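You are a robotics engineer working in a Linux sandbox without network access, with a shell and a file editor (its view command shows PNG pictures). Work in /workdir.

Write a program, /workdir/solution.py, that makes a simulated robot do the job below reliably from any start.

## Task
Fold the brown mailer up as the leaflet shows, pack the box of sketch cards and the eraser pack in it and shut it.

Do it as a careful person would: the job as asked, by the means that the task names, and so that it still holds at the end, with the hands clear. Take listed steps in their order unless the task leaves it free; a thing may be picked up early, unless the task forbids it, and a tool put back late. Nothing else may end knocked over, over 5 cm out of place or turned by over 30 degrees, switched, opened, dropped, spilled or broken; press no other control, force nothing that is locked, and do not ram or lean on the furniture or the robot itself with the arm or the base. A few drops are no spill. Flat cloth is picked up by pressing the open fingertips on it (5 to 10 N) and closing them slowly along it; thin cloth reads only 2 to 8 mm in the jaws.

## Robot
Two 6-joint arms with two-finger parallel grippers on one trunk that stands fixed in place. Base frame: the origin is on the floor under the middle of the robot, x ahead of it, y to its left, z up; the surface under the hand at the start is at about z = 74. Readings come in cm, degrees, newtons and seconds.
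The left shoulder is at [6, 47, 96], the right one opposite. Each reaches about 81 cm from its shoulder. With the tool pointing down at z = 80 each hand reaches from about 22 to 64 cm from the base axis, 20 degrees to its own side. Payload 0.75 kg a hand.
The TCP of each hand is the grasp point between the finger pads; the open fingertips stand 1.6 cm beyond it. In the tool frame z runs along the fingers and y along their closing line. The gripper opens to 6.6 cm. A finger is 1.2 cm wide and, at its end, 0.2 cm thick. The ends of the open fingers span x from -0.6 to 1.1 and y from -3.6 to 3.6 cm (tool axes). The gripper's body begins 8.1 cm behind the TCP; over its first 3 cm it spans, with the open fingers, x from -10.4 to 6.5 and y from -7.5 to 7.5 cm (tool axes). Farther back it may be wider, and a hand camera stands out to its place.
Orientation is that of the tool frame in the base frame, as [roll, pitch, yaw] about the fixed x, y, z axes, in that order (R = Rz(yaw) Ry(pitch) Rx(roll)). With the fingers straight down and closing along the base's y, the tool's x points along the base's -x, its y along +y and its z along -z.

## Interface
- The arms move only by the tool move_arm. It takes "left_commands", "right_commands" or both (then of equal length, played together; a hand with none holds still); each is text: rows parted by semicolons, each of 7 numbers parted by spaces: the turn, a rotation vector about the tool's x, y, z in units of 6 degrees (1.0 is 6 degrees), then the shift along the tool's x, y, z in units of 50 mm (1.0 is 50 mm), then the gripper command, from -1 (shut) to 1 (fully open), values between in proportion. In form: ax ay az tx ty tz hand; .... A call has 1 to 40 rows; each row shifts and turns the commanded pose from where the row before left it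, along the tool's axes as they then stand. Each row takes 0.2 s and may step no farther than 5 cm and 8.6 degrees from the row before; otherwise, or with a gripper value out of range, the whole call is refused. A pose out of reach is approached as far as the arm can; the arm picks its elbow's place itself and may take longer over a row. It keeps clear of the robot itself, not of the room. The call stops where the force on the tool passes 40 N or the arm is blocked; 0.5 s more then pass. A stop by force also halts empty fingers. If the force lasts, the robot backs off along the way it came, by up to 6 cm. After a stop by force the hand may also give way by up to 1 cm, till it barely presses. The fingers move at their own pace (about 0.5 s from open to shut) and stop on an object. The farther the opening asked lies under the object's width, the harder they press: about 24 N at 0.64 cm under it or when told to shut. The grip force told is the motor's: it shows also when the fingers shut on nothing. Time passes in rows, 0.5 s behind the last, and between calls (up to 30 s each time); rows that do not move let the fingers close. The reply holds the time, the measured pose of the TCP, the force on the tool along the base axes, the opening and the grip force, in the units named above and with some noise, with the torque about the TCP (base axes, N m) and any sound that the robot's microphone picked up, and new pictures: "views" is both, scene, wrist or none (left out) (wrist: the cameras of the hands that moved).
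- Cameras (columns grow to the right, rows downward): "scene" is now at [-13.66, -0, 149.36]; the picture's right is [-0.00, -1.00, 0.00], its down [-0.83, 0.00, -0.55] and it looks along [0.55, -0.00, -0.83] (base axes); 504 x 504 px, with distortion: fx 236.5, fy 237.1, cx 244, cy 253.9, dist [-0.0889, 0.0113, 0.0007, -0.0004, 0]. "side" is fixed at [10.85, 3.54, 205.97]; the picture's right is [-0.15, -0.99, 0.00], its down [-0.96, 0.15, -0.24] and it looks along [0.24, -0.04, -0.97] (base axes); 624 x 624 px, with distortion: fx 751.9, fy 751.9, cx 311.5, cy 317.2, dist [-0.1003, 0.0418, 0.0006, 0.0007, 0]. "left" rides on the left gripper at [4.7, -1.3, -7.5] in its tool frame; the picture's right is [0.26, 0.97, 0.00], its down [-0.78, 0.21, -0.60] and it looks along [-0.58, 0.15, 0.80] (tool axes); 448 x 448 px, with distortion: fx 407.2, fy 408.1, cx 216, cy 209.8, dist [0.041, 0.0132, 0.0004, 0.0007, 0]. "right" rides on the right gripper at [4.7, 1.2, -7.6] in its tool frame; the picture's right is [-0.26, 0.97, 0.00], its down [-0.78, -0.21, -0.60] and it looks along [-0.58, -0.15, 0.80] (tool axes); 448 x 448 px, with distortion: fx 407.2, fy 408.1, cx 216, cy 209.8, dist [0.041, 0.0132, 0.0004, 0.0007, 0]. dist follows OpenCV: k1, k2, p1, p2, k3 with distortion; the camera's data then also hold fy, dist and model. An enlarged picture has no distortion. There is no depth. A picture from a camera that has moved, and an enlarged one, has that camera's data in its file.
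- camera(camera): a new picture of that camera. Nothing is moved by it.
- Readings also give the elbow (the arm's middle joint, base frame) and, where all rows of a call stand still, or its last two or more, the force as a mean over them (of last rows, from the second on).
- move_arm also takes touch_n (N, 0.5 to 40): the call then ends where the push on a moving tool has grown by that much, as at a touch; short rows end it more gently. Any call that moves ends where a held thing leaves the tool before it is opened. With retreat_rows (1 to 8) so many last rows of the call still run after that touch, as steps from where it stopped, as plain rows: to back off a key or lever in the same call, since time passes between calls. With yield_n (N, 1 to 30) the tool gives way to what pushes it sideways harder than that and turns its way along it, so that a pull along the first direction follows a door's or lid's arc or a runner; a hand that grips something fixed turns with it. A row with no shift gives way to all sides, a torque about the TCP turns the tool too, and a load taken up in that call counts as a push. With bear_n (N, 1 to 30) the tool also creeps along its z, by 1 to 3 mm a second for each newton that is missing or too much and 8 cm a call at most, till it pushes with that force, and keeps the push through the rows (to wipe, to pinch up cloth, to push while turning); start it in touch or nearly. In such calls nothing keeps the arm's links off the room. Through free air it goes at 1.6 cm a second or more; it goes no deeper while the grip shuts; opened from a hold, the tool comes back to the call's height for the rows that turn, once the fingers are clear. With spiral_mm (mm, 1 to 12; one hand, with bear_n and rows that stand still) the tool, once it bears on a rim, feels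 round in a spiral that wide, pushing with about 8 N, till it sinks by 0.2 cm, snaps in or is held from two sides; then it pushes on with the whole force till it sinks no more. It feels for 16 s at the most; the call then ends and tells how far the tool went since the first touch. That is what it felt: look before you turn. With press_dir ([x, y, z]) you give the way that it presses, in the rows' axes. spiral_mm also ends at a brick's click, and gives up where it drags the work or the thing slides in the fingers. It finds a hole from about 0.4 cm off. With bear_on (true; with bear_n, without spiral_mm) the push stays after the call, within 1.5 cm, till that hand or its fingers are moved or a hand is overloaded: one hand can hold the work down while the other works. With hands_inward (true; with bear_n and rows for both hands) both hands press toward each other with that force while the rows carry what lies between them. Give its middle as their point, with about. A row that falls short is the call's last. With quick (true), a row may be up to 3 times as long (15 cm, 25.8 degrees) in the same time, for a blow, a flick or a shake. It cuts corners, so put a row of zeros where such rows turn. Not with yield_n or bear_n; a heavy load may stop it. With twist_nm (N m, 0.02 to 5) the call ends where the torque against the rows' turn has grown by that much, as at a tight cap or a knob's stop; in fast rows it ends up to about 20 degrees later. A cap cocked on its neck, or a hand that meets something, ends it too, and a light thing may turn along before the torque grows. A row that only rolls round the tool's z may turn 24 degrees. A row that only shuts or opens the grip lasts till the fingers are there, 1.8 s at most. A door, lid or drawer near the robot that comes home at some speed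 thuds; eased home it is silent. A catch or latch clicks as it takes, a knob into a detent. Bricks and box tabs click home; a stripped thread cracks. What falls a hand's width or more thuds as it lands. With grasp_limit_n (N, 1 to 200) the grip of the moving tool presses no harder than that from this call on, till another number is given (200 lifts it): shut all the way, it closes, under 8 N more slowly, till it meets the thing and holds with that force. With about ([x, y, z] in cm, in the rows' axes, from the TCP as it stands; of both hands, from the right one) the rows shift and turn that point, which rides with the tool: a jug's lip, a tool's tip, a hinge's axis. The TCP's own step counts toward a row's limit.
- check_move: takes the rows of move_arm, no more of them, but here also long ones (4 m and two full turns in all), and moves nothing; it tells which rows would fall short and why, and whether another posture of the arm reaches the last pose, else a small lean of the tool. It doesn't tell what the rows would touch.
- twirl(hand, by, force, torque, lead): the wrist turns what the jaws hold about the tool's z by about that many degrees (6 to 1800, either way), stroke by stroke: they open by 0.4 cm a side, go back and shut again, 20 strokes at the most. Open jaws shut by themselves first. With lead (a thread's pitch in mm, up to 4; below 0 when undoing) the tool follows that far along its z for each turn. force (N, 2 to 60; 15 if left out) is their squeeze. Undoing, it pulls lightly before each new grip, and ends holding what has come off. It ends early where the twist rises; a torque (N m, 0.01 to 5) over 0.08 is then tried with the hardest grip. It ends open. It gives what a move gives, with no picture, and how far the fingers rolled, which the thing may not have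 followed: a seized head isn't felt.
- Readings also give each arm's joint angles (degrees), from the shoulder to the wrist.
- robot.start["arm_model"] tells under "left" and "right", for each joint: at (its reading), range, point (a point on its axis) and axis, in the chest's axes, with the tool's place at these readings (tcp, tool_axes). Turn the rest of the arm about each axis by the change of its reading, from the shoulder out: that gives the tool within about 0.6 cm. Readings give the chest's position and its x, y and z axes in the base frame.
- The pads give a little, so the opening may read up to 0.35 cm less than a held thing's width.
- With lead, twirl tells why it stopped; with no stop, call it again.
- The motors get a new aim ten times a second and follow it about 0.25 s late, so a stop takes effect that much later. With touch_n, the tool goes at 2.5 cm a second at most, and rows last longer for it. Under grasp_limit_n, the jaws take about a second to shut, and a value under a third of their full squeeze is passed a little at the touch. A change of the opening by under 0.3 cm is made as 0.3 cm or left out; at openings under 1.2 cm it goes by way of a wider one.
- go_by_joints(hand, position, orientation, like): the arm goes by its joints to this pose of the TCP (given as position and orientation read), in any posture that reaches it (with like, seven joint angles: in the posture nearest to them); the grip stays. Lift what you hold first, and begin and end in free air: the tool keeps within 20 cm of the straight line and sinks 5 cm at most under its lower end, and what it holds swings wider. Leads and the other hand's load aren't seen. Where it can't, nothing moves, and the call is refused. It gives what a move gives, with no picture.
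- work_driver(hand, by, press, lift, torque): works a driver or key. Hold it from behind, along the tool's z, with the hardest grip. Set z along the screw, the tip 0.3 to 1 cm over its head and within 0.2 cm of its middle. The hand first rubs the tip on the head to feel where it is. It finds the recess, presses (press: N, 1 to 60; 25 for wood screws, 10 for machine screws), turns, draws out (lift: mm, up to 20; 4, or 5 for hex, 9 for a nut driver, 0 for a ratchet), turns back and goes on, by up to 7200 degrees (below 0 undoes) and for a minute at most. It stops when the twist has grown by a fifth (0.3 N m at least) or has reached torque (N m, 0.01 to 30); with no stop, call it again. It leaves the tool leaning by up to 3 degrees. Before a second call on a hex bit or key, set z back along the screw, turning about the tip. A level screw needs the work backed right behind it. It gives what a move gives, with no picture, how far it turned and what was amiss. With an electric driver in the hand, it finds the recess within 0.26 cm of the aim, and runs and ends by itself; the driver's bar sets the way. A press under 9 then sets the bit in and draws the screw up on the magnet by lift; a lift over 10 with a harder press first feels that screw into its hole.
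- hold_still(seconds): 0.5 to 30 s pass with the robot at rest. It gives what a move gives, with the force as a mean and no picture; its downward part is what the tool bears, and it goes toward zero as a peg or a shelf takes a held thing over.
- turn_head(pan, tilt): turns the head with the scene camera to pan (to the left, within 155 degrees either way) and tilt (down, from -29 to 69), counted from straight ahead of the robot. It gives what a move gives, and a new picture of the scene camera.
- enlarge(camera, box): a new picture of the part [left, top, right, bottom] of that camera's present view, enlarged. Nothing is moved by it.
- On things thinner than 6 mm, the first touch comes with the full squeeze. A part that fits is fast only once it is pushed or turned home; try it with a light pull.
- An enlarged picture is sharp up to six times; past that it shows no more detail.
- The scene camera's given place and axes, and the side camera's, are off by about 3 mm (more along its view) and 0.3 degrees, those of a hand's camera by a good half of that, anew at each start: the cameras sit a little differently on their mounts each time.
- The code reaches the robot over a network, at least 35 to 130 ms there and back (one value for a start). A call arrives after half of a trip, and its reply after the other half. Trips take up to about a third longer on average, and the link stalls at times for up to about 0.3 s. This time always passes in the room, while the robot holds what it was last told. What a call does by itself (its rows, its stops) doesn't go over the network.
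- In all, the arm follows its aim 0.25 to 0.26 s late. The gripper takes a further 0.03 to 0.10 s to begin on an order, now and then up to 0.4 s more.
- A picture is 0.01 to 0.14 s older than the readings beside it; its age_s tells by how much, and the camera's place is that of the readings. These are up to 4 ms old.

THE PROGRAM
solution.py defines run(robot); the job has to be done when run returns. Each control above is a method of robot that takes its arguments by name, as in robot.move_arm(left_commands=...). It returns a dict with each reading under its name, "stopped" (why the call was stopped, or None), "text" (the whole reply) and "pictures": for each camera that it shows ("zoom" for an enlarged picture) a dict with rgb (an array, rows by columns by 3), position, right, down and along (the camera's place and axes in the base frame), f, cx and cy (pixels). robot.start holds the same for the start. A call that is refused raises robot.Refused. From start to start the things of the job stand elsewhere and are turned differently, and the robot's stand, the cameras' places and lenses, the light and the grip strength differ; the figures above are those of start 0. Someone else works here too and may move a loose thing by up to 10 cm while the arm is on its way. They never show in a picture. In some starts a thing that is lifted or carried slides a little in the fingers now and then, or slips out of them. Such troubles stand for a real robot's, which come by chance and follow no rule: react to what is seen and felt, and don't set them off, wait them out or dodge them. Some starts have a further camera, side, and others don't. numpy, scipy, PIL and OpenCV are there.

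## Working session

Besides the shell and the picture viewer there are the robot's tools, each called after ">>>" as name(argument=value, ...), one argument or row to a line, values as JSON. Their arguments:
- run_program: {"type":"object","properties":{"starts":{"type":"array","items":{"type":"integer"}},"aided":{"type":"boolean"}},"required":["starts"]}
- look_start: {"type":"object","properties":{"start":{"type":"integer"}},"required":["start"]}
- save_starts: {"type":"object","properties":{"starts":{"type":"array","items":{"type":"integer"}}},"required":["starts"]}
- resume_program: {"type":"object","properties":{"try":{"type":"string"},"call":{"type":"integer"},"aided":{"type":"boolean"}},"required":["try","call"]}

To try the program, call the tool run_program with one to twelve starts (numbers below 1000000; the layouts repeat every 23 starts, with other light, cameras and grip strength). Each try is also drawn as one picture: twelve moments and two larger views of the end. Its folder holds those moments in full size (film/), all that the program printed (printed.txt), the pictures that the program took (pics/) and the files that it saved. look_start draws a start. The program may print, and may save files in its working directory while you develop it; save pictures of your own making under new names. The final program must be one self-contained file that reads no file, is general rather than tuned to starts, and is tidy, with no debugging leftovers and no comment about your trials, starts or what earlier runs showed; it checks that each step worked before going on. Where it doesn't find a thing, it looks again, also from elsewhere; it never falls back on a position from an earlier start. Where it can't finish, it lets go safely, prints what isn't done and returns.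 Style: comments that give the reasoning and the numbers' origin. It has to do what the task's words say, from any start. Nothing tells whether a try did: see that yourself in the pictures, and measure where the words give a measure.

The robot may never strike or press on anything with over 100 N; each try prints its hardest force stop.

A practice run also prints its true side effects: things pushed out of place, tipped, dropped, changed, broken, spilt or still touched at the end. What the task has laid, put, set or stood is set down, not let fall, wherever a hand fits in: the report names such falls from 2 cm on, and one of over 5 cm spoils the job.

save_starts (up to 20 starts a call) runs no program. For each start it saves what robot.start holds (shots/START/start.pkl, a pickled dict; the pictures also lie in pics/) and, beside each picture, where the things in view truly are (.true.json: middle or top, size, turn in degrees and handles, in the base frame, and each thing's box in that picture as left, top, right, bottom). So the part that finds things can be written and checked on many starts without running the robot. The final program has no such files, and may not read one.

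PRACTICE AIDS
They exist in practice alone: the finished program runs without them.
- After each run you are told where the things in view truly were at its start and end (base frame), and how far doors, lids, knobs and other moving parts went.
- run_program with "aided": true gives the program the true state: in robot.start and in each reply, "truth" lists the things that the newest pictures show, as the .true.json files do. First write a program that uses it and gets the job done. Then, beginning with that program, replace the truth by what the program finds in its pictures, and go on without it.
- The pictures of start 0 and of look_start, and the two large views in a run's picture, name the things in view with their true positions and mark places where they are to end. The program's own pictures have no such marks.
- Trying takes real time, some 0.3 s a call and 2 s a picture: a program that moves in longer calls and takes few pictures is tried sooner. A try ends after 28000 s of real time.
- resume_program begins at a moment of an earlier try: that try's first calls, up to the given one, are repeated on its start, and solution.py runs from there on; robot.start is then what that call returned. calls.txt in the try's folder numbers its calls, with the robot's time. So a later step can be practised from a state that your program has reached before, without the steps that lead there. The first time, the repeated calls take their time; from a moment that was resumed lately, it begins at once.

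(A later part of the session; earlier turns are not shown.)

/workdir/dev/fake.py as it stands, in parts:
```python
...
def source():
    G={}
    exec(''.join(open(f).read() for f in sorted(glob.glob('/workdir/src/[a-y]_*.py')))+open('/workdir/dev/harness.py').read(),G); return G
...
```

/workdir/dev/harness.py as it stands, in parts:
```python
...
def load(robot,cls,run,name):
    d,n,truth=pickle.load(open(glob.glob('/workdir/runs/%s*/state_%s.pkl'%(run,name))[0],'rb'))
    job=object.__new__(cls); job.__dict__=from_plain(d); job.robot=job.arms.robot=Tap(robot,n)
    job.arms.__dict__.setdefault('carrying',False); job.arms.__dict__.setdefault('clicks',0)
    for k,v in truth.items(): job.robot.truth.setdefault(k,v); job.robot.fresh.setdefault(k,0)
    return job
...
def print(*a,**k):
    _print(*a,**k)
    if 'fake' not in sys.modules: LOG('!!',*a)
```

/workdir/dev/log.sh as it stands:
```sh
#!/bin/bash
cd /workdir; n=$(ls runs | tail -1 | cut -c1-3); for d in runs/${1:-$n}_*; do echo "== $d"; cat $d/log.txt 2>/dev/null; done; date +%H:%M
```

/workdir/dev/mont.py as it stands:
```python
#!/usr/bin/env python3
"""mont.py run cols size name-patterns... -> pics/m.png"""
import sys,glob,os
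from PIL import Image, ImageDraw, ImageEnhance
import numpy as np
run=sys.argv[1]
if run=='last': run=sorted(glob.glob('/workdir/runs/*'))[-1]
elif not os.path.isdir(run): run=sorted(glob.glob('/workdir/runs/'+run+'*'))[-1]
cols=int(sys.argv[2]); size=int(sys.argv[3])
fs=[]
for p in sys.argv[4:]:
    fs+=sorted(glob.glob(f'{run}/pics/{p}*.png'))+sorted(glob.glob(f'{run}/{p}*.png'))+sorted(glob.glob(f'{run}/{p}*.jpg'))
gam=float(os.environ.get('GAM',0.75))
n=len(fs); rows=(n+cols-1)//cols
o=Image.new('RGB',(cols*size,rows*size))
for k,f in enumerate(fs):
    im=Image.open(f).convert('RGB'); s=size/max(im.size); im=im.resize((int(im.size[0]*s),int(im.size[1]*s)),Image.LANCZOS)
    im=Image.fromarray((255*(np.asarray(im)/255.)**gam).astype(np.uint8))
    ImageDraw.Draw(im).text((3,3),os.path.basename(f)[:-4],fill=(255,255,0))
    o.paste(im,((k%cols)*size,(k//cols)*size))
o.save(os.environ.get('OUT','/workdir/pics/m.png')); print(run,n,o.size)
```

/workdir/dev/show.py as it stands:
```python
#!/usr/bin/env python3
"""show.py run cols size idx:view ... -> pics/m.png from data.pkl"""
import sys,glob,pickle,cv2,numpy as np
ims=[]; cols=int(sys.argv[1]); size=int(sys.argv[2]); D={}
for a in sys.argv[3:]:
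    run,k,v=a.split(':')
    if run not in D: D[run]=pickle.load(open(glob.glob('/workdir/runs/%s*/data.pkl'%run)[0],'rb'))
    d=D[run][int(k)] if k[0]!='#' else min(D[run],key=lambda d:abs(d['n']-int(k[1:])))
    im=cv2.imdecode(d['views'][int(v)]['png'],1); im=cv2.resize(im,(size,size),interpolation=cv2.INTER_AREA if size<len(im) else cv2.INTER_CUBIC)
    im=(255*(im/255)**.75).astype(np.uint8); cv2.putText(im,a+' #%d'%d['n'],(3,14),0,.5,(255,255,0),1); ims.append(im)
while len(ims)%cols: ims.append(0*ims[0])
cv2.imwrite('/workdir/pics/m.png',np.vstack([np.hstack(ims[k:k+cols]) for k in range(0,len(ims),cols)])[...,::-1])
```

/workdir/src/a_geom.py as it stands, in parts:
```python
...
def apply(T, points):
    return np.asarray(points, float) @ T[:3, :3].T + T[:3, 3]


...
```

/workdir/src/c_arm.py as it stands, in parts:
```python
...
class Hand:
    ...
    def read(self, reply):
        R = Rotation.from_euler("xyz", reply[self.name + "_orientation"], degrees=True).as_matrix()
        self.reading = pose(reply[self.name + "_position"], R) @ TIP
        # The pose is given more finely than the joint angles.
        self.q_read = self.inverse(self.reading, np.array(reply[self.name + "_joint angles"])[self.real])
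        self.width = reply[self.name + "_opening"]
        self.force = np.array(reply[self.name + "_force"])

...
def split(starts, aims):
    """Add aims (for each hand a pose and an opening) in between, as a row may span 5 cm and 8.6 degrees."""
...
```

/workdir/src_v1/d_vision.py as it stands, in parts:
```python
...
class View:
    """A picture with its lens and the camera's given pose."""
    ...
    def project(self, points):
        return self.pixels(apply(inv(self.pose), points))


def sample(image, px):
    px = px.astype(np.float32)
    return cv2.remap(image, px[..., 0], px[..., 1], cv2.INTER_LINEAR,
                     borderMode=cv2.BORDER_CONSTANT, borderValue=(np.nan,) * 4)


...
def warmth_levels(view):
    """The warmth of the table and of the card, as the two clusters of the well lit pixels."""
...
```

```bash
cd /workdir && dev/log.sh | cut -c1-200; dev/mont.py last 4 350 '*'
```

```text
== runs/056_start5
[{'name': 'box of sketch cards', 'centre': [50.7, -36.0, 76.8], 'size': [9.2, 5.6, 1.8], 'yaw': 157.0, 'tilt': 90, 'foot_top_z': [74.0, 79.6]}]
6.21 0.2 [48.95, -37.74, 76.1]
[{'name': 'box of sketch cards', 'centre': [50.6, -36.2, 76.8], 'size': [9.2, 5.6, 1.8], 'yaw': 156.0, 'tilt': 90, 'foot_top_z': [74.0, 79.6]}]
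5.66 0.2 [48.92, -37.78, 76.07]
[{'name': 'box of sketch cards', 'centre': [50.5, -36.5, 76.8], 'size': [9.2, 5.6, 1.8], 'yaw': 155.0, 'tilt': 90, 'foot_top_z': [74.0, 79.6]}]
1.76 10.9 [48.96, -37.93, 76.04]
[{'name': 'box of sketch cards', 'centre': [49.6, -38.4, 76.8], 'size': [9.2, 5.6, 1.8], 'yaw': 154.0, 'tilt': 89, 'foot_top_z': [74.0, 79.6]}]
07:30
/workdir/runs/056_start5 9 (1400, 1050)
```

View /workdir/pics/m.png

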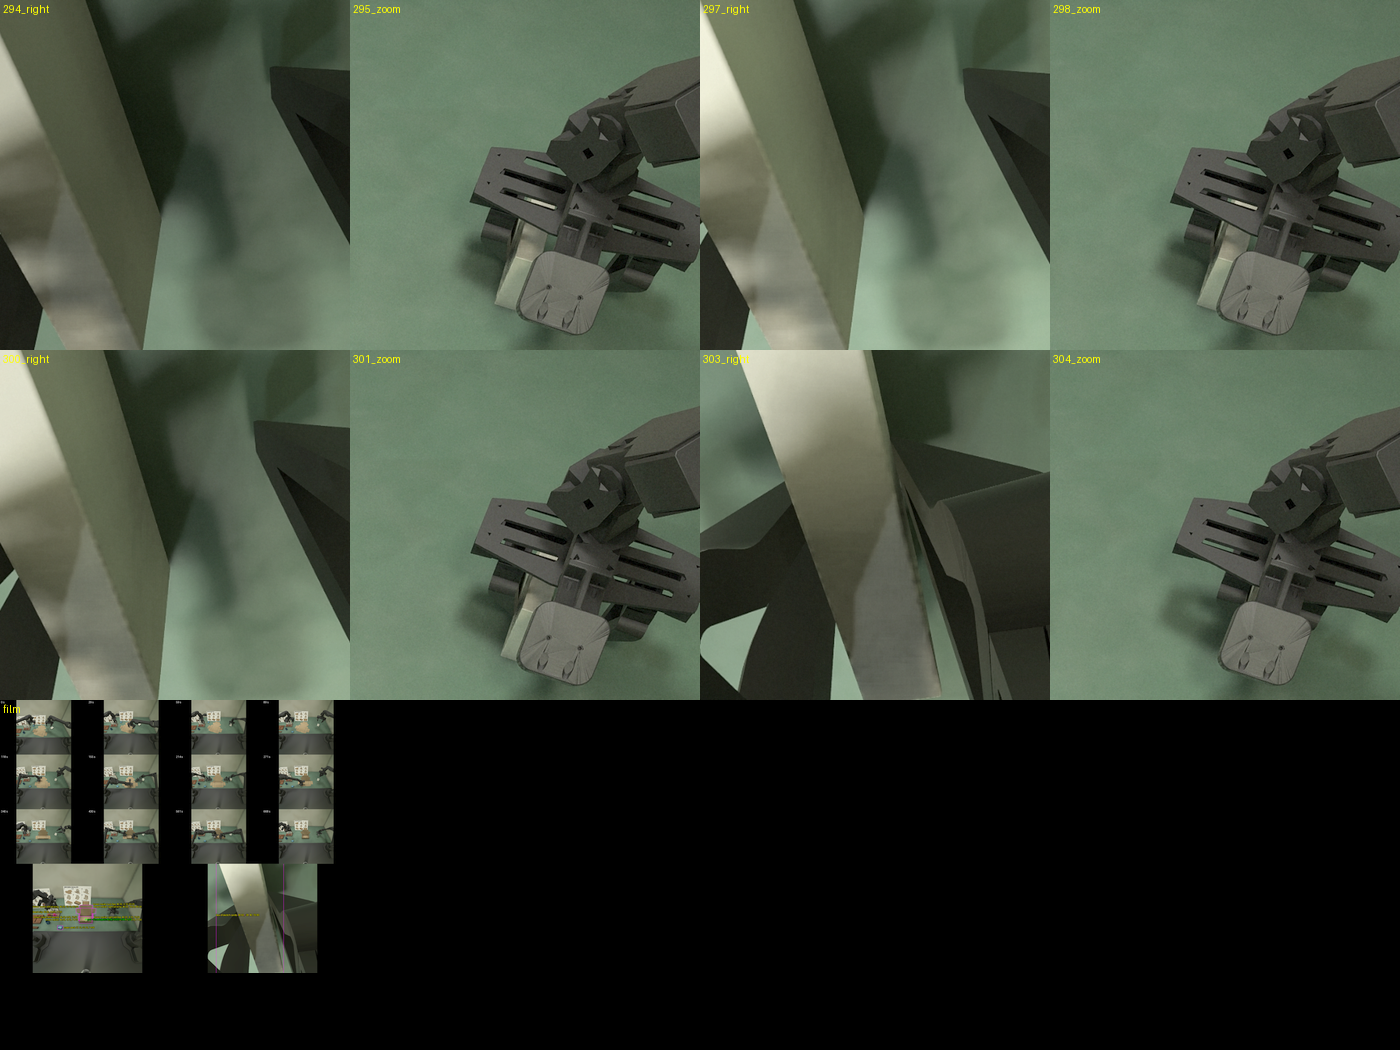

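```bash
cd /workdir && cat > dev/data.py <<'EOF'
import sys,glob,pickle,time; sys.path.insert(0,'/workdir/dev'); import fake,numpy as np,cv2
G=fake.source(); globals().update({k:v for k,v in G.items() if k[0]!='_' and k!='print'})
def view_of(v):
    g=v['given']; p=dict(rgb=cv2.imdecode(v['png'],1),f=v['f'][0],fy=v['f'][1],cx=v['centre'][0],cy=v['centre'][1],position=g[:3,3],right=g[:3,0],down=g[:3,1],along=g[:3,2])
    if v['dist'] is not None: p['dist']=v['dist']
    w=View(p); w.pose=v['pose']; return w
def records(pat,kind=None):
    for f in sorted(glob.glob('/workdir/runs/%s*/data.pkl'%pat)):
        D=pickle.load(open(f,'rb'))
        for d in D:
            d['run']=f.split('/')[-2]; d['first']=D[0]
            if kind in(None,d['kind']): yield d
def gam(im): return (255*(np.clip(im,0,255)/255)**.75).astype(np.uint8)
def sheet(ims,cols,size=None):
    ims=[cv2.resize(i,(size,size),interpolation=cv2.INTER_AREA) if size else i for i in ims]
    while len(ims)%cols: ims.append(0*ims[0])
    cv2.imwrite('/workdir/pics/m.png',np.vstack([np.hstack(ims[k:k+cols]) for k in range(0,len(ims),cols)])[...,::-1])
EOF
python3 - <<'EOF'
exec(open('/workdir/dev/data.py').read())
def at(v,P):
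    px=v.project(np.array(P,float).reshape(1,-1,3)); s=cv2.GaussianBlur(v.rgb.astype(np.float32),(0,0),1.5); c=np.median(sample(s,px)[0],0); t=c.sum()+12
    return '%+.3f %+.3f %3.0f'%((c[0]-c[1])/t,(c[2]-c[1])/t,t/3)
for run in ('053','054_start1','054_start3','054_start5'):
    R=list(records(run,'look')); F=list(records(run,'find'))
    d=[r for r in R if r['angles']['outer',-1]>85][0]; v=view_of(d['views'][1]); w=view_of(d['views'][0]); M=d['M']; print(run,v.size,'%.0f'%v.f[0],'levels',np.round(warmth_levels(view_of(R[0]['views'][1])),3))
    f0=F[0]; e=[f for f in F if f['side']==1][0]
    for n,(vv,P) in dict(table=(v,apply(M,[0,13,0])),table_wide=(w,apply(M,[0,13,0])),shadow=(v,apply(M,[-6.4,0,0])),floor=(v,apply(M,[2,0,.25])),front=(v,apply(M,[-6,3,2])),back=(v,apply(M,[5.8,3,2])),lid=(v,apply(M,[5.8,0,12])),inner=(v,apply(M,[2,8.4,2])),plate=(w,[12,0,82]),leaflet=(w,[80,0,74]),
        cards=(view_of(f0['views'][1]),apply(f0['A'],[[4,2,1.8],[-4,2,1.8],[4,-2,1.8]])),eraser=(view_of(e['views'][1]),apply(e['A'],[[2.3,1.6,1.8],[-2.3,1.6,1.8],[2.3,-1.6,1.8]]))).items(): print('  ',n,at(vv,P),end=' |')
    print()
EOF
dev/show.py 4 375 054_start1:#88:1 054_start1:#140:1 054_start5:#190:1 054_start5:#207:1 054_start3:#299:1 054_start3:#313:1 054_start3:#348:1 054_start5:#225:1
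```

```text
053 504 1339 levels [-0.09  0.05]
   table -0.081 -0.076  86 |   table_wide -0.084 -0.075  85 |   shadow -0.084 -0.076  53 |   floor +0.059 -0.113 105 |   front +0.032 -0.139  51 |   back +0.065 -0.137  67 |   lid +0.042 -0.127  76 |   inner +0.079 -0.135  47 |   plate -0.017 -0.037  40 |   leaflet -0.004 -0.034 197 |   cards -0.006 -0.046 198 |   eraser -0.197 +0.082 102 |
054_start1 504 1337 levels [-0.08  0.06]
   table -0.076 -0.067  80 |   table_wide -0.076 -0.067  80 |   shadow -0.072 -0.066  54 |   floor +0.070 -0.106 100 |   front +0.029 -0.130  45 |   back +0.073 -0.135  57 |   lid +0.041 -0.114  68 |   inner +0.100 -0.140  41 |   plate -0.005 -0.016  47 |   leaflet -0.003 -0.032 160 |   cards -0.003 -0.044 154 |   eraser -0.190 +0.090  86 |
054_start3 504 1354 levels [-0.07  0.07]
   table -0.060 -0.070  93 |   table_wide -0.060 -0.070  94 |   shadow -0.056 -0.064  63 |   floor +0.074 -0.104 123 |   front +0.060 -0.164  43 |   back +0.088 -0.127  75 |   lid +0.073 -0.129  72 |   inner +0.134 -0.153  42 |   plate +0.007 -0.025  47 |   leaflet +0.014 -0.031 203 |   cards +0.016 -0.067 138 |   eraser -0.183 +0.083 104 |
054_start5 504 1406 levels [-0.08  0.06]
   table -0.074 -0.074  88 |   table_wide -0.074 -0.075  87 |   shadow -0.064 -0.067  60 |   floor +0.066 -0.107 119 |   front +0.055 -0.158  42 |   back +0.078 -0.129  70 |   lid +0.063 -0.132  66 |   inner +0.132 -0.147  37 |   plate -0.001 -0.023  52 |   leaflet +0.006 -0.039 148 |   cards +0.005 -0.049 180 |   eraser -0.194 +0.078  93 |
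```

View /workdir/pics/m.png

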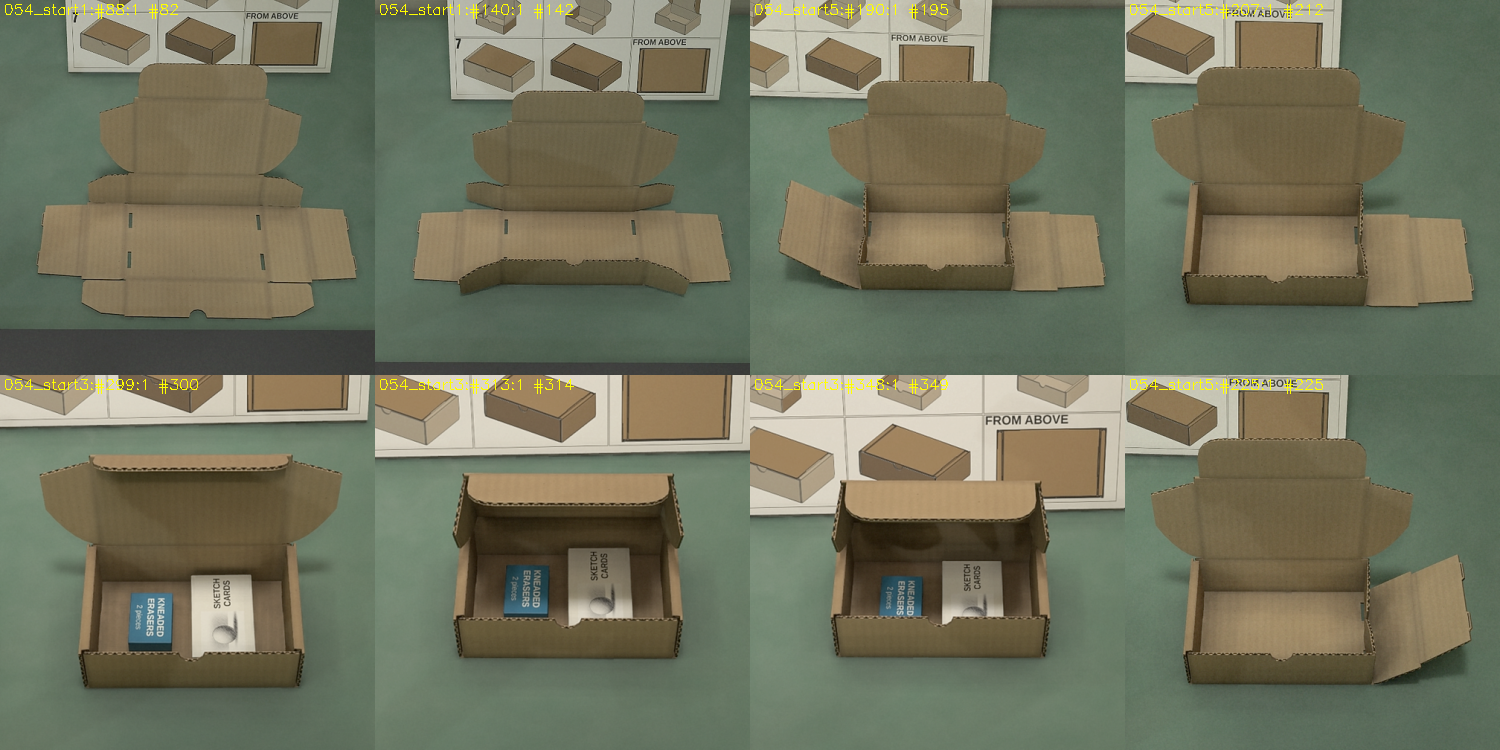

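```bash
cd /workdir; ls; ls src dev; wc -l src/*.py; cat src/a_geom.py src/b_model.py
```

```text
dev
pics
runs
shots
solution.py
src
src_v1
start0
dev:
an1.py
an2.py
an3.py
an4.py
an5.py
cal.pkl
data.py
dry.py
dry_all.py
exp_lid.py
exp_pack.py
exp_shut.py
fake.py
flatfit.py
harness.py
layouts.py
lib0.py
lib1.py
log.sh
mk.sh
model.py
mont.py
plan.py
rect.py
show.py

src:
a_geom.py
b_model.py
c_arm.py
d_vision.py
e_setup.py
f_sight.py
g_fold.py
h_pack.py
i_lid.py
j_job.py
   86 src/a_geom.py
   79 src/b_model.py
  238 src/c_arm.py
  170 src/d_vision.py
  165 src/e_setup.py
   31 src/f_sight.py
  271 src/g_fold.py
  139 src/h_pack.py
  116 src/i_lid.py
  135 src/j_job.py
 1430 total
import contextlib
import re
from functools import partial

import cv2
import numpy as np
from scipy.optimize import least_squares
from scipy.spatial.transform import Rotation

LEFT, RIGHT = 1, -1                     # a side is the sign of y (or v) on it
SIDES = (LEFT, RIGHT)
NAME = {LEFT: "left", RIGHT: "right"}
X, Y, Z = np.eye(3)


class Trouble(Exception):
    """A step did not work; the text says what is not done."""


# ---------------------------------------------------------------------------
# Geometry (cm and degrees; poses are 4 x 4 matrices)
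# ---------------------------------------------------------------------------

def sin(a):
    return np.sin(np.radians(a))


def cos(a):
    return np.cos(np.radians(a))


def norm(v):
    return float(np.linalg.norm(v))


def unit(v):
    return np.asarray(v, float) / norm(v)


def turn(axis, degrees):
    return cv2.Rodrigues(unit(axis) * np.radians(degrees))[0]


def turn_vector(R):
    """The rotation vector of R, in degrees."""
    return np.degrees(Rotation.from_matrix(R).as_rotvec())


def pose(p, R=np.eye(3)):
    T = np.eye(4)
    T[:3, :3], T[:3, 3] = R, p
    return T


def inv(T):
    return pose(-T[:3, :3].T @ T[:3, 3], T[:3, :3].T)


def apply(T, points):
    return np.asarray(points, float) @ T[:3, :3].T + T[:3, 3]


def about(point, R):
    """The motion that turns by R about a point."""
    return pose(point - R @ np.asarray(point, float), R)


def nudge(x, centre=np.zeros(3)):
    """A shift x[:3] with a turn by the rotation vector x[3:6] about centre."""
    R = cv2.Rodrigues(np.radians(np.asarray(x[3:6], float)))[0]
    return pose(x[:3] + centre - R @ centre, R)


def flat_pose(x, y, z, yaw):
    return pose([x, y, z], turn(Z, yaw))


def yaw_of(T):
    return float(np.degrees(np.arctan2(T[1, 0], T[0, 0])))


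def between(A, B, f):
    R = cv2.Rodrigues(np.radians(turn_vector(A[:3, :3].T @ B[:3, :3])) * f)[0]
    return pose(A[:3, 3] + (B[:3, 3] - A[:3, 3]) * f, A[:3, :3] @ R)


# ---------------------------------------------------------------------------
# The mailer. Its frame lies on the table under the middle of the floor:
# u from the front wall to the lid, v to the left, w up. The outline was
# measured in an enlarged picture of the flat blank, to about 0.3 mm.
# ---------------------------------------------------------------------------

CARD = 0.25             # thickness of the board
HALF_U = 5.9            # middle of the floor to the front and back creases
HALF_V = 9.3            # middle of the floor to the side creases
WALL = 5.3              # height of the walls
EAR_V = 9.0             # the ears' creases
LID = 11.45             # lid, from its hinge to the crease of the tuck flap
WING_V = 8.27           # the lid wings' creases


class Panel:
    def __init__(self, parent, hinge, axis, outline):
        self.parent = parent
        self.hinge = np.array([*hinge, CARD / 2])
        self.axis = np.array(axis, float)       # positive angles fold the panel in
        self.outline = np.array(outline, float)


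def make_panels():
    """Panels by name, each after its parent; those of one side as (name, side)."""
    def both_v(half):
        return half + [(u, -v) for u, v in half[::-1]]

    def both_u(half):
        return half + [(-u, v) for u, v in half[::-1]]

    panels = {
        "floor": Panel(None, (0, 0), Z, both_v([(-HALF_U, HALF_V), (HALF_U, HALF_V)])),
        "front": Panel("floor", (-HALF_U, 0), Y, both_v(
            [(-5.9, 9.0), (-11.2, 9.0), (-11.2, 1.1), (-10.65, 0.95), (-10.25, 0.55), (-10.1, 0.01)])),
        "back": Panel("floor", (HALF_U, 0), -Y, both_v([(5.9, 9.0), (11.2, 9.0)])),
        "lid": Panel("back", (11.2, 0), -Y, both_v([(11.2, 8.27), (22.65, 8.27)])),
        "tuck": Panel("lid", (22.65, 0), -Y, both_v(
            [(22.65, 7.73), (25.14, 7.73), (25.95, 7.56), (26.67, 7.1), (27.15, 6.4), (27.33, 5.52)])),
    }
    ear = [(6.2, 9.0), (6.2, 14.02), (6.57, 14.42), (9.4, 14.42), (10.8, 11.97), (11.0, 9.0)]
    for s in SIDES:
        for name, parent, crease, outline in (
                ("outer", "floor", HALF_V, both_u([(5.9, 9.3), (6.06, 9.9), (6.06, 14.65)])),
                ("rim", ("outer", s), 14.65, both_u([(5.62, 14.65), (5.62, 15.3)])),
                ("inner", ("rim", s), 15.3, both_u(
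                    [(5.62, 15.3), (5.33, 20.35), (4.3, 20.35), (4.05, 20.66), (2.15, 20.66), (1.9, 20.35)])),
                ("front ear", "front", EAR_V, [(-u, v) for u, v in ear]),
                ("back ear", "back", EAR_V, ear),
                ("wing", "lid", WING_V,
                 [(11.45, 8.27), (11.58, 8.9), (11.97, 9.62), (12.64, 10.36), (13.7, 11.18), (14.9, 11.9),
                  (16.3, 12.56), (20.43, 12.56), (22.0, 8.27)])):
            panels[name, s] = Panel(parent, (0, s * crease), s * X, np.array(outline) * [1, s])
    return panels


PANELS = make_panels()
SLOTS = [np.array([(1.87, 8.43), (4.3, 8.43), (4.3, 8.89), (1.87, 8.89)]) * [a, b]
         for a in (1, -1) for b in (1, -1)]


def panel_frames(angles):
    """For each panel, the motion from where it lies in the flat blank to where it is folded."""
    frames = {}
    for name, panel in PANELS.items():
        frames[name] = np.eye(4) if panel.parent is None else \
            frames[panel.parent] @ about(panel.hinge, turn(panel.axis, angles.get(name, 0.0)))
    return frames


def folded(name, angles, u, v, above=0.0):
    """Where a point of a panel lies when folded; above counts from the middle of the board."""
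    return apply(panel_frames(angles)[name], [u, v, CARD / 2 + above])


def lift(outline, w):
    return np.c_[outline, np.full(len(outline), w)]
```

```bash
cd /workdir; cat src/c_arm.py src/d_vision.py
```

```text
# ---------------------------------------------------------------------------
# The arms
# ---------------------------------------------------------------------------

TIP = pose([0.25, 0.0, 1.55])   # the middle of the fingertips, in the tool frame
OPEN = 6.6
DOWN = np.diag([-1.0, 1.0, -1.0])
# Measured on the arms: friction leaves each joint so many degrees behind its aim,
# the arm's weight puts it off by so many more, and it gives one radian to so many N m.
JOINT_LAG = np.array([0.28, 0.66, 0.45, 0.13, 0.12, 0.35])
JOINT_SAG = np.array([0.0, -0.6, 0.1, 0.0, -0.3, 0.0])
JOINT_STIFFNESS = np.array([65, 230, 220, 20, 95, 8])


def aim(side, out=0.0, back=0.0, spin=0.0):
    """A hand's orientation, mirrored for the right hand.

    From fingers down and closing along v, the hand spins about the vertical
    (at -90 the fingers close along u and the hand camera looks inward). Then
    the wrist leans back (to +u) and out (to the hand's own side).
    """
    return turn(X, -side * out) @ turn(Y, back) @ turn(Z, side * spin) @ DOWN


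def mirrored(side, T):
    """The pose for either hand that matches the left hand's pose T."""
    return np.diag([1, side, 1, 1]) @ T @ np.diag([1, side, 1, 1])


def shifted(T, by):
    return pose(by) @ T


class Hand:
    """One arm. Its poses are those of the fingertips' middle, where they truly are."""

    def __init__(self, side, start):
        self.side, self.name = side, NAME[side]
        model = start["arm_model"][self.name]
        chest = pose(start["chest position"], np.array(start["chest axes"]).T)
        self.real = [k for k, axis in enumerate(model["axis"]) if norm(axis) > 0.5]
        self.at = np.array(model["at"])[self.real]
        self.limits = np.array(model["range"])[self.real]
        self.points = apply(chest, model["point"])[self.real]
        self.axes = np.array([unit(model["axis"][k]) for k in self.real]) @ chest[:3, :3].T
        tool = Rotation.from_matrix(np.array(model["tool_axes"]).T).as_matrix()
        self.home = chest @ pose(model["tcp"], tool) @ TIP
        self.offsets = np.zeros(6)      # true joint angles minus their readings
        self.mount = np.eye(4)          # the hand camera's true pose in the frame of its given one
        self.opening = start[self.name + "_opening"]
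        self.sag = JOINT_SAG.copy()
        self.read(start)
        self.adopt(self.forward(self.q_read + self.sag))

    def forward(self, q, jacobian=False):
        T, axes, points = np.eye(4), [], []
        for axis, point, angle in zip(self.axes, self.points, q - self.at):
            axes.append(T[:3, :3] @ axis)
            points.append(apply(T, point))
            T = T @ about(point, turn(axis, angle))
        T = T @ self.home
        if not jacobian:
            return T
        return T, np.vstack([np.cross(axes, T[:3, 3] - np.array(points)).T, np.array(axes).T])

    def inverse(self, goal, q):
        """The joint angles near q that reach goal, or come closest (damped Newton steps)."""
        weight = np.array([1, 1, 1, 20, 20, 20])        # a radian counts as the hand's length
        for _ in range(60):
            T, J = self.forward(q, True)
            miss = weight * np.r_[goal[:3, 3] - T[:3, 3], np.radians(turn_vector(goal[:3, :3] @ T[:3, :3].T))]
            if norm(miss) < 1e-3:
                break
            J = J * weight[:, None]
            step = np.linalg.solve(J.T @ J + (0.02 + norm(miss)) * np.eye(6), J.T @ miss)
            q = q + np.degrees(step) * min(1.0, 0.3 / np.abs(step).max())
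        return q

    def posture(self, goal):
        """The joint angles for goal that lie within the joints' ranges, with the wrist bent down."""
        q = self.q_goal + self.offsets
        for f in (0.25, 0.5, 0.75, 1):
            q = self.inverse(between(self.goal, goal, f), q)
        if q[4] < 0:
            q = q * [1, 1, 1, 1, -1, 1] + [0, 0, 0, 180, 0, 180]
        return self.inverse(goal, (q + 180) % 360 - 180)

    def swing(self, goal):
        """Waypoints to goal, on a straight line, that turn the hand the way round that its joints allow."""
        start, first, last = self.goal, self.q_goal + self.offsets, self.posture(goal)
        count = int(np.abs(last - first).max() / 25) + 1
        return [pose(between(start, goal, f)[:3, 3], self.forward(first + (last - first) * f)[:3, :3])
                for f in (np.arange(count) + 1) / count]

    def read(self, reply):
        R = Rotation.from_euler("xyz", reply[self.name + "_orientation"], degrees=True).as_matrix()
        self.reading = pose(reply[self.name + "_position"], R) @ TIP
        # The pose is given more finely than the joint angles.
        self.q_read = self.inverse(self.reading, np.array(reply[self.name + "_joint angles"])[self.real])
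        self.width = reply[self.name + "_opening"]
        self.force = np.array(reply[self.name + "_force"])

    def adopt(self, sent):
        """Go on from the present pose; sent is the pose that the robot takes for commanded."""
        self.sent, self.q_goal = sent, self.q_read
        self.way, self.push = np.zeros(6), np.zeros(3)

    @property
    def now(self):
        return self.forward(self.q_read + self.offsets)

    @property
    def goal(self):
        return self.forward(self.q_goal + self.offsets)

    @property
    def lag(self):
        """From where the fingertips are to where they are meant to be."""
        return self.goal[:3, 3] - self.now[:3, 3]

    def command(self, goal, opening, push):
        """The pose to ask for, so that the fingertips get to goal and push with a force there.

        Each joint is aimed ahead by its friction, its sag and its share of the push.
        """
        q = self.inverse(goal, self.q_goal + self.offsets) - self.offsets
        self.way = np.clip(self.way + (q - self.q_goal) / 0.1, -1, 1)
        torques = push @ self.forward(q + self.offsets, True)[1][:3] / 100
        self.q_goal, self.opening, self.push = q, opening, push
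        return self.forward(q + self.sag + JOINT_LAG * self.way + np.degrees(torques / JOINT_STIFFNESS))


def row(A, B, opening):
    """The row of move_arm that takes the fingertips from A to B."""
    step = TIP @ inv(A) @ B @ inv(TIP)
    return [*turn_vector(step[:3, :3]) / 6, *step[:3, 3] / 5, np.clip(2 * opening / OPEN - 1, -1, 1)]


def split(starts, aims):
    """Add aims (for each hand a pose and an opening) in between, as a row may span 5 cm and 8.6 degrees."""
    parted = []
    for ends in aims:
        rows = [row(A, *end) for A, end in zip(starts, ends)]
        parts = 1 + int(max(max(norm(r[:3]) / 1.4, norm(r[3:6]) / 0.97) for r in rows))
        parted += [[(between(A, B, (n + 1) / parts), opening) for A, (B, opening) in zip(starts, ends)]
                   for n in range(parts)]
        starts = [B for B, _ in ends]
    return parted


def finger(T, opening, way):
    """The hand's pose that puts one finger, the one on the side of the direction way, at T."""
    return T @ pose([0, -np.sign(T[:3, 1] @ way) * opening / 2, 0])


class Arms:
    def __init__(self, robot):
        self.robot = robot
        self.hands = {s: Hand(s, robot.start) for s in SIDES}
        self.carrying = False
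        self.clicks = 0

    def __getitem__(self, side):
        return self.hands[side]

    def move(self, paths, grip=None, push=None, speed=3.5, rest=0, free=False, **options):
        """Move the hands through their waypoints together, by up to speed cm a row.

        paths gives each moving side a pose or a list of them. grip gives sides the
        opening, and push the force that they are to exert, as one value or one for
        each waypoint; both last till they are changed. After a move that ends free,
        what is left of the miss is taken for sag.
        """
        def listed(value):
            return value if isinstance(value, list) else [value]

        grip, push = grip or {}, push or {}
        sides = [s for s in SIDES if s in paths or s in grip or s in push]
        tracks = {s: [[self[s].goal] + listed(paths.get(s, [])), [self[s].push] + listed(push.get(s, [])),
                      [self[s].opening] + listed(grip.get(s, []))] for s in sides}
        rows = {s: [] for s in sides}
        for k in range(max(2, *(len(p) for s in sides for p in tracks[s])) - 1):
            ends = {s: [p[min(i, len(p) - 1)] for p in tracks[s] for i in (k, k + 1)] for s in sides}
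            count = max(max(norm(B[:3, 3] - A[:3, 3]) / speed, norm(G - F) / 6, abs(b - a) / 2.5,
                            norm(turn_vector(A[:3, :3].T @ B[:3, :3])) / min(6.5, 8 * speed))
                        for A, B, F, G, a, b in ends.values())
            count = max(1, int(np.ceil(count - 1e-6)))
            for s, (A, B, F, G, a, b) in ends.items():
                rows[s] += [(between(A, B, f), a + (b - a) * f, F + (G - F) * f) for f in (np.arange(count) + 1) / count]
        reply = self.play({s: r + r[-1:] * (rest + free) for s, r in rows.items()}, options)
        for s in sides if free else ():
            self[s].sag = self[s].sag + 0.4 * np.clip(self[s].q_goal - self[s].q_read, -0.6, 0.6)
        return reply

    def play(self, stages, options):
        """Send stages (pose, opening, push) as rows, 40 to a call."""
        sides = list(stages)
        aims = [[(self[s].command(*stage[k]), stage[k][1]) for k, s in enumerate(sides)]
                for stage in zip(*stages.values())]
        for _ in range(60):
            aims = split([self[s].sent for s in sides], aims)
            batch, commands = aims[:40], {}
            for k, s in enumerate(sides):
                starts = [self[s].sent] + [r[k][0] for r in batch]
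                commands[NAME[s] + "_commands"] = "; ".join(
                    " ".join("%.5f" % n for n in row(A, *r[k])) for A, r in zip(starts, batch))
            try:
                reply = self.robot.move_arm(**commands, **options)
            except self.robot.Refused as refusal:
                for s in sides:
                    self[s].adopt(self[s].sent)
                raise Trouble("a move was refused: %s" % refusal)
            self.take(reply)
            why = reply["stopped"] or ""
            # Card that springs off a finger ends the call as a lost load does; the rows go on from there.
            sprung = re.match(r"stopped in row (\d+).*left the tool", why)
            for k, s in enumerate(sides):
                self[s].sent = self[s].reading if why else batch[-1][k][0]
            short = [text for key, text in reply.items() if key.startswith(("left hand", "right hand"))]
            if short or why and (self.carrying or not sprung):
                for s in sides:
                    self[s].adopt(self[s].reading)
                raise Trouble("a move was cut short: %s" % (why or short[0]))
            aims = aims[int(sprung.group(1)) - 1 if sprung else 40:]
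            if not aims:
                return reply
        raise Trouble("a move was stopped again and again")

    def settle(self):
        """A stop may leave the commanded poses elsewhere than noted; in free air the miss shows where."""
        for hand in self.hands.values():
            if norm(hand.lag) > 0.6:
                hand.adopt(hand.forward(hand.q_read + hand.sag))

    def take(self, reply):
        for hand in self.hands.values():
            hand.read(reply)
        self.clicks += str(reply.get("heard", "")).count("click")
# ---------------------------------------------------------------------------
# Pictures
# ---------------------------------------------------------------------------

class View:
    """A picture with its lens and the camera's given pose."""

    def __init__(self, picture):
        self.rgb = np.asarray(picture["rgb"])
        self.size = self.rgb.shape[0]
        self.f = np.array([picture["f"], picture.get("fy", picture["f"])], float)
        self.centre = np.array([picture["cx"], picture["cy"]], float)
        self.dist = picture.get("dist")
        axes = np.array([picture["right"], picture["down"], picture["along"]], float).T
        self.given = pose(picture["position"], Rotation.from_matrix(axes).as_matrix())
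        self.pose = self.given
        smooth = cv2.GaussianBlur(self.rgb.astype(np.float32), (0, 0), 1.0)
        total = smooth.sum(2) + 12
        self.bright = total / 3
        self.warm = (smooth[..., 0] - smooth[..., 1]) / total      # brown card high, green table low

    def pixels(self, Q):
        """Where points in the camera's frame show."""
        p = Q[..., :2] / np.maximum(Q[..., 2:], 0.5)
        if self.dist is not None:
            k1, k2, p1, p2, k3 = self.dist
            x, y = p[..., 0], p[..., 1]
            r = np.minimum(x * x + y * y, 2.5)
            gain = 1 + r * (k1 + r * (k2 + r * k3))
            p = np.stack([x * gain + 2 * p1 * x * y + p2 * (r + 2 * x * x),
                          y * gain + 2 * p2 * x * y + p1 * (r + 2 * y * y)], -1)
        return p * self.f + self.centre

    def project(self, points):
        return self.pixels(apply(inv(self.pose), points))


def sample(image, px):
    px = px.astype(np.float32)
    return cv2.remap(image, px[..., 0], px[..., 1], cv2.INTER_LINEAR,
                     borderMode=cv2.BORDER_CONSTANT, borderValue=(np.nan,) * 4)


def blank_rim():
    """Points along the flat blank's cut edges, with their outward normals."""
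    scale, shift = 20, np.array([14, 22])
    mask = np.zeros((45 * scale, 45 * scale), np.uint8)
    outlines = [p.outline for p in PANELS.values()] + SLOTS
    for k, outline in enumerate(outlines):
        cv2.fillPoly(mask, [np.round((outline + shift) * scale * 16).astype(np.int32)], int(k < len(PANELS)), shift=4)

    def card(points):
        cell = np.round((points + shift) * scale).astype(int)
        return mask[cell[:, 1], cell[:, 0]] > 0

    points, normals = [], []
    for outline in outlines:
        for a, b in zip(outline, np.roll(outline, -1, 0)):
            count = int(norm(b - a) / 0.35)
            if count < 2:
                continue
            along = a + (b - a) * ((np.arange(count) + 0.5) / count)[:, None]
            for n in unit([b[1] - a[1], a[0] - b[0]]) * np.array([[1], [-1]]):
                cut = card(along - 0.15 * n) & ~card(along + 0.15 * n) & ~card(along + 0.3 * n)
                points += list(along[cut])
                normals += [n] * int(cut.sum())
    return lift(np.array(points), CARD), lift(np.array(normals), 0)


RIM_POINTS, RIM_NORMALS = blank_rim()


def warmth_levels(view):
    """The warmth of the table and of the card, as the two clusters of the well lit pixels."""
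    values = view.warm[view.bright > 0.5 * np.percentile(view.bright, 70)][::7]
    low, high = np.percentile(values, [3, 97])
    for _ in range(8):
        middle = (low + high) / 2
        low, high = np.median(values[values <= middle]), np.median(values[values > middle])
    return float(low), float(high)


def match_rim(view, C, reach, levels):
    """Seek the blank's edges within reach pixels of where the pose C (blank in camera) shows them.

    Returns the points on the blank, where they are seen, and the edge's normal there.
    """
    low, high = levels
    P = RIM_POINTS.copy()
    P[((inv(C)[:3, 3] - P) * RIM_NORMALS).sum(1) > 0, 2] = 0       # a cut face that shows ends at the table
    Q = apply(C, P)
    px = view.pixels(Q)
    along = view.pixels(apply(C, P + 0.05 * np.cross(Z, RIM_NORMALS))) - px
    n = along[:, ::-1] * [1, -1] / (np.linalg.norm(along, axis=1)[:, None] + 1e-9)
    n *= np.sign((n * (view.pixels(apply(C, P + 0.05 * RIM_NORMALS)) - px)).sum(1))[:, None]
    shown = (Q[:, 2] > 3) & (px > 3).all(1) & (px < view.size - 3).all(1)
    P, px, n = P[shown], px[shown], n[shown]
    if not len(P):
        return P, px, n
    steps = np.arange(-reach - 2, reach + 2.1, 0.5)
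    line = px[:, None] + steps[None, :, None] * n[:, None]
    warm, bright = sample(view.warm, line), sample(view.bright, line)
    middle, dark = (low + high) / 2, 0.3 * np.percentile(view.bright, 70)
    edge = (warm[:, :-8] > middle) & (warm[:, 8:] < middle) & (warm[:, :-8] - warm[:, 8:] > 0.35 * (high - low)) \
        & (np.minimum(bright[:, :-8], bright[:, 8:]) > dark)
    slope = np.nan_to_num(warm[:, 2:-6] - warm[:, 6:-2]) * edge
    peak = (slope > 0.8 * slope.max(1, keepdims=True)) \
        & (np.abs(np.arange(slope.shape[1]) - slope.argmax(1)[:, None]) < 5)
    offset = (slope * peak * steps[4:-4]).sum(1) / ((slope * peak).sum(1) + 1e-9)
    found = slope.max(1) > 0
    return P[found], (px + offset[:, None] * n)[found], n[found]


def fit_blank(view, C, slide=0):
    """The flat blank's pose in the camera's frame, from the guess C, and the edge points that fit.

    With slide, the guess may be so many pixels off.
    """
    levels = low, high = warmth_levels(view)
    if slide:
        seen = np.clip((view.warm - (low + high) / 2) / (high - low) * 3, -1, 1) \
            * (view.bright > 0.4 * np.percentile(view.bright, 70))
        drawn = np.full((view.size + 2 * slide,) * 2, -1, np.float32)
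        for panel in PANELS.values():
            Q = apply(C, lift(panel.outline, CARD))
            if Q[:, 2].min() > 2:
                cv2.fillPoly(drawn, [np.round(np.clip(view.pixels(Q), -5e3, 5e3) + slide).astype(np.int32)], 1)
        score = cv2.matchTemplate(drawn, seen.astype(np.float32), cv2.TM_CCORR)
        dy, dx = np.degrees((np.array(np.unravel_index(score.argmax(), score.shape)) - slide) / view.f[0])
        C = nudge([0, 0, 0, dy, -dx, 0]) @ C
    for reach in (25, 18, 12, 8, 5, 4, 3) if slide else (8, 5, 4, 3):
        P, px, n = match_rim(view, C, reach, levels)
        if len(P) < 30:
            return C, (P[:0], px[:0], n[:0])
        Q = apply(C, P)
        fit = least_squares(lambda x: ((view.pixels(apply(nudge(x, Q.mean(0)), Q)) - px) * n).sum(1), np.zeros(6),
                            loss="cauchy", f_scale=max(0.5, reach / 5), x_scale=[1, 1, 1, 3, 3, 3], max_nfev=20)
        C = nudge(fit.x, Q.mean(0)) @ C
    good = np.abs(fit.fun) < 1.5
    return C, (P[good], px[good], n[good])


def from_above(view, image, z, x_range, y_range, scale):
    """An image of the view as the plane at height z looks from above (rows: x, columns: y)."""
    x, y = np.meshgrid(np.arange(*x_range, 1 / scale), np.arange(*y_range, 1 / scale), indexing="ij")
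    return sample(image, view.project(np.stack([x, y, np.full_like(x, z)], -1)))


def seek_blank(view, table):
    """The flat blank's rough pose: its outline is tried at every place and turn."""
    scale, x_range, y_range, half = 2, (-10, 90), (-62, 62), 30
    low, high = warmth_levels(view)
    seen = np.clip((view.warm - (low + high) / 2) / (high - low) * 3, -1, 1) \
        * (view.bright > 0.4 * np.percentile(view.bright, 70))
    seen = np.nan_to_num(from_above(view, seen.astype(np.float32), table, x_range, y_range, scale))
    best = (-np.inf, None)
    for yaw in range(-90, 91, 3):
        drawn = np.zeros((2 * half * scale + 1,) * 2, np.float32)
        for panel in PANELS.values():
            px = (panel.outline @ turn(Z, yaw)[:2, :2].T + half)[:, ::-1] * scale
            cv2.fillPoly(drawn, [np.round(px).astype(np.int32)], 1)
        area = drawn.sum()
        drawn = 2 * drawn - cv2.dilate(drawn, np.ones((9, 9)))
        score = cv2.matchTemplate(seen, drawn, cv2.TM_CCORR) / area
        row, column = np.unravel_index(score.argmax(), score.shape)
        if score.max() > best[0]:
            best = score.max(), flat_pose(x_range[0] + half + row / scale, y_range[0] + half + column / scale, table, yaw)
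    return best[1] if best[0] > 0.6 else None
```

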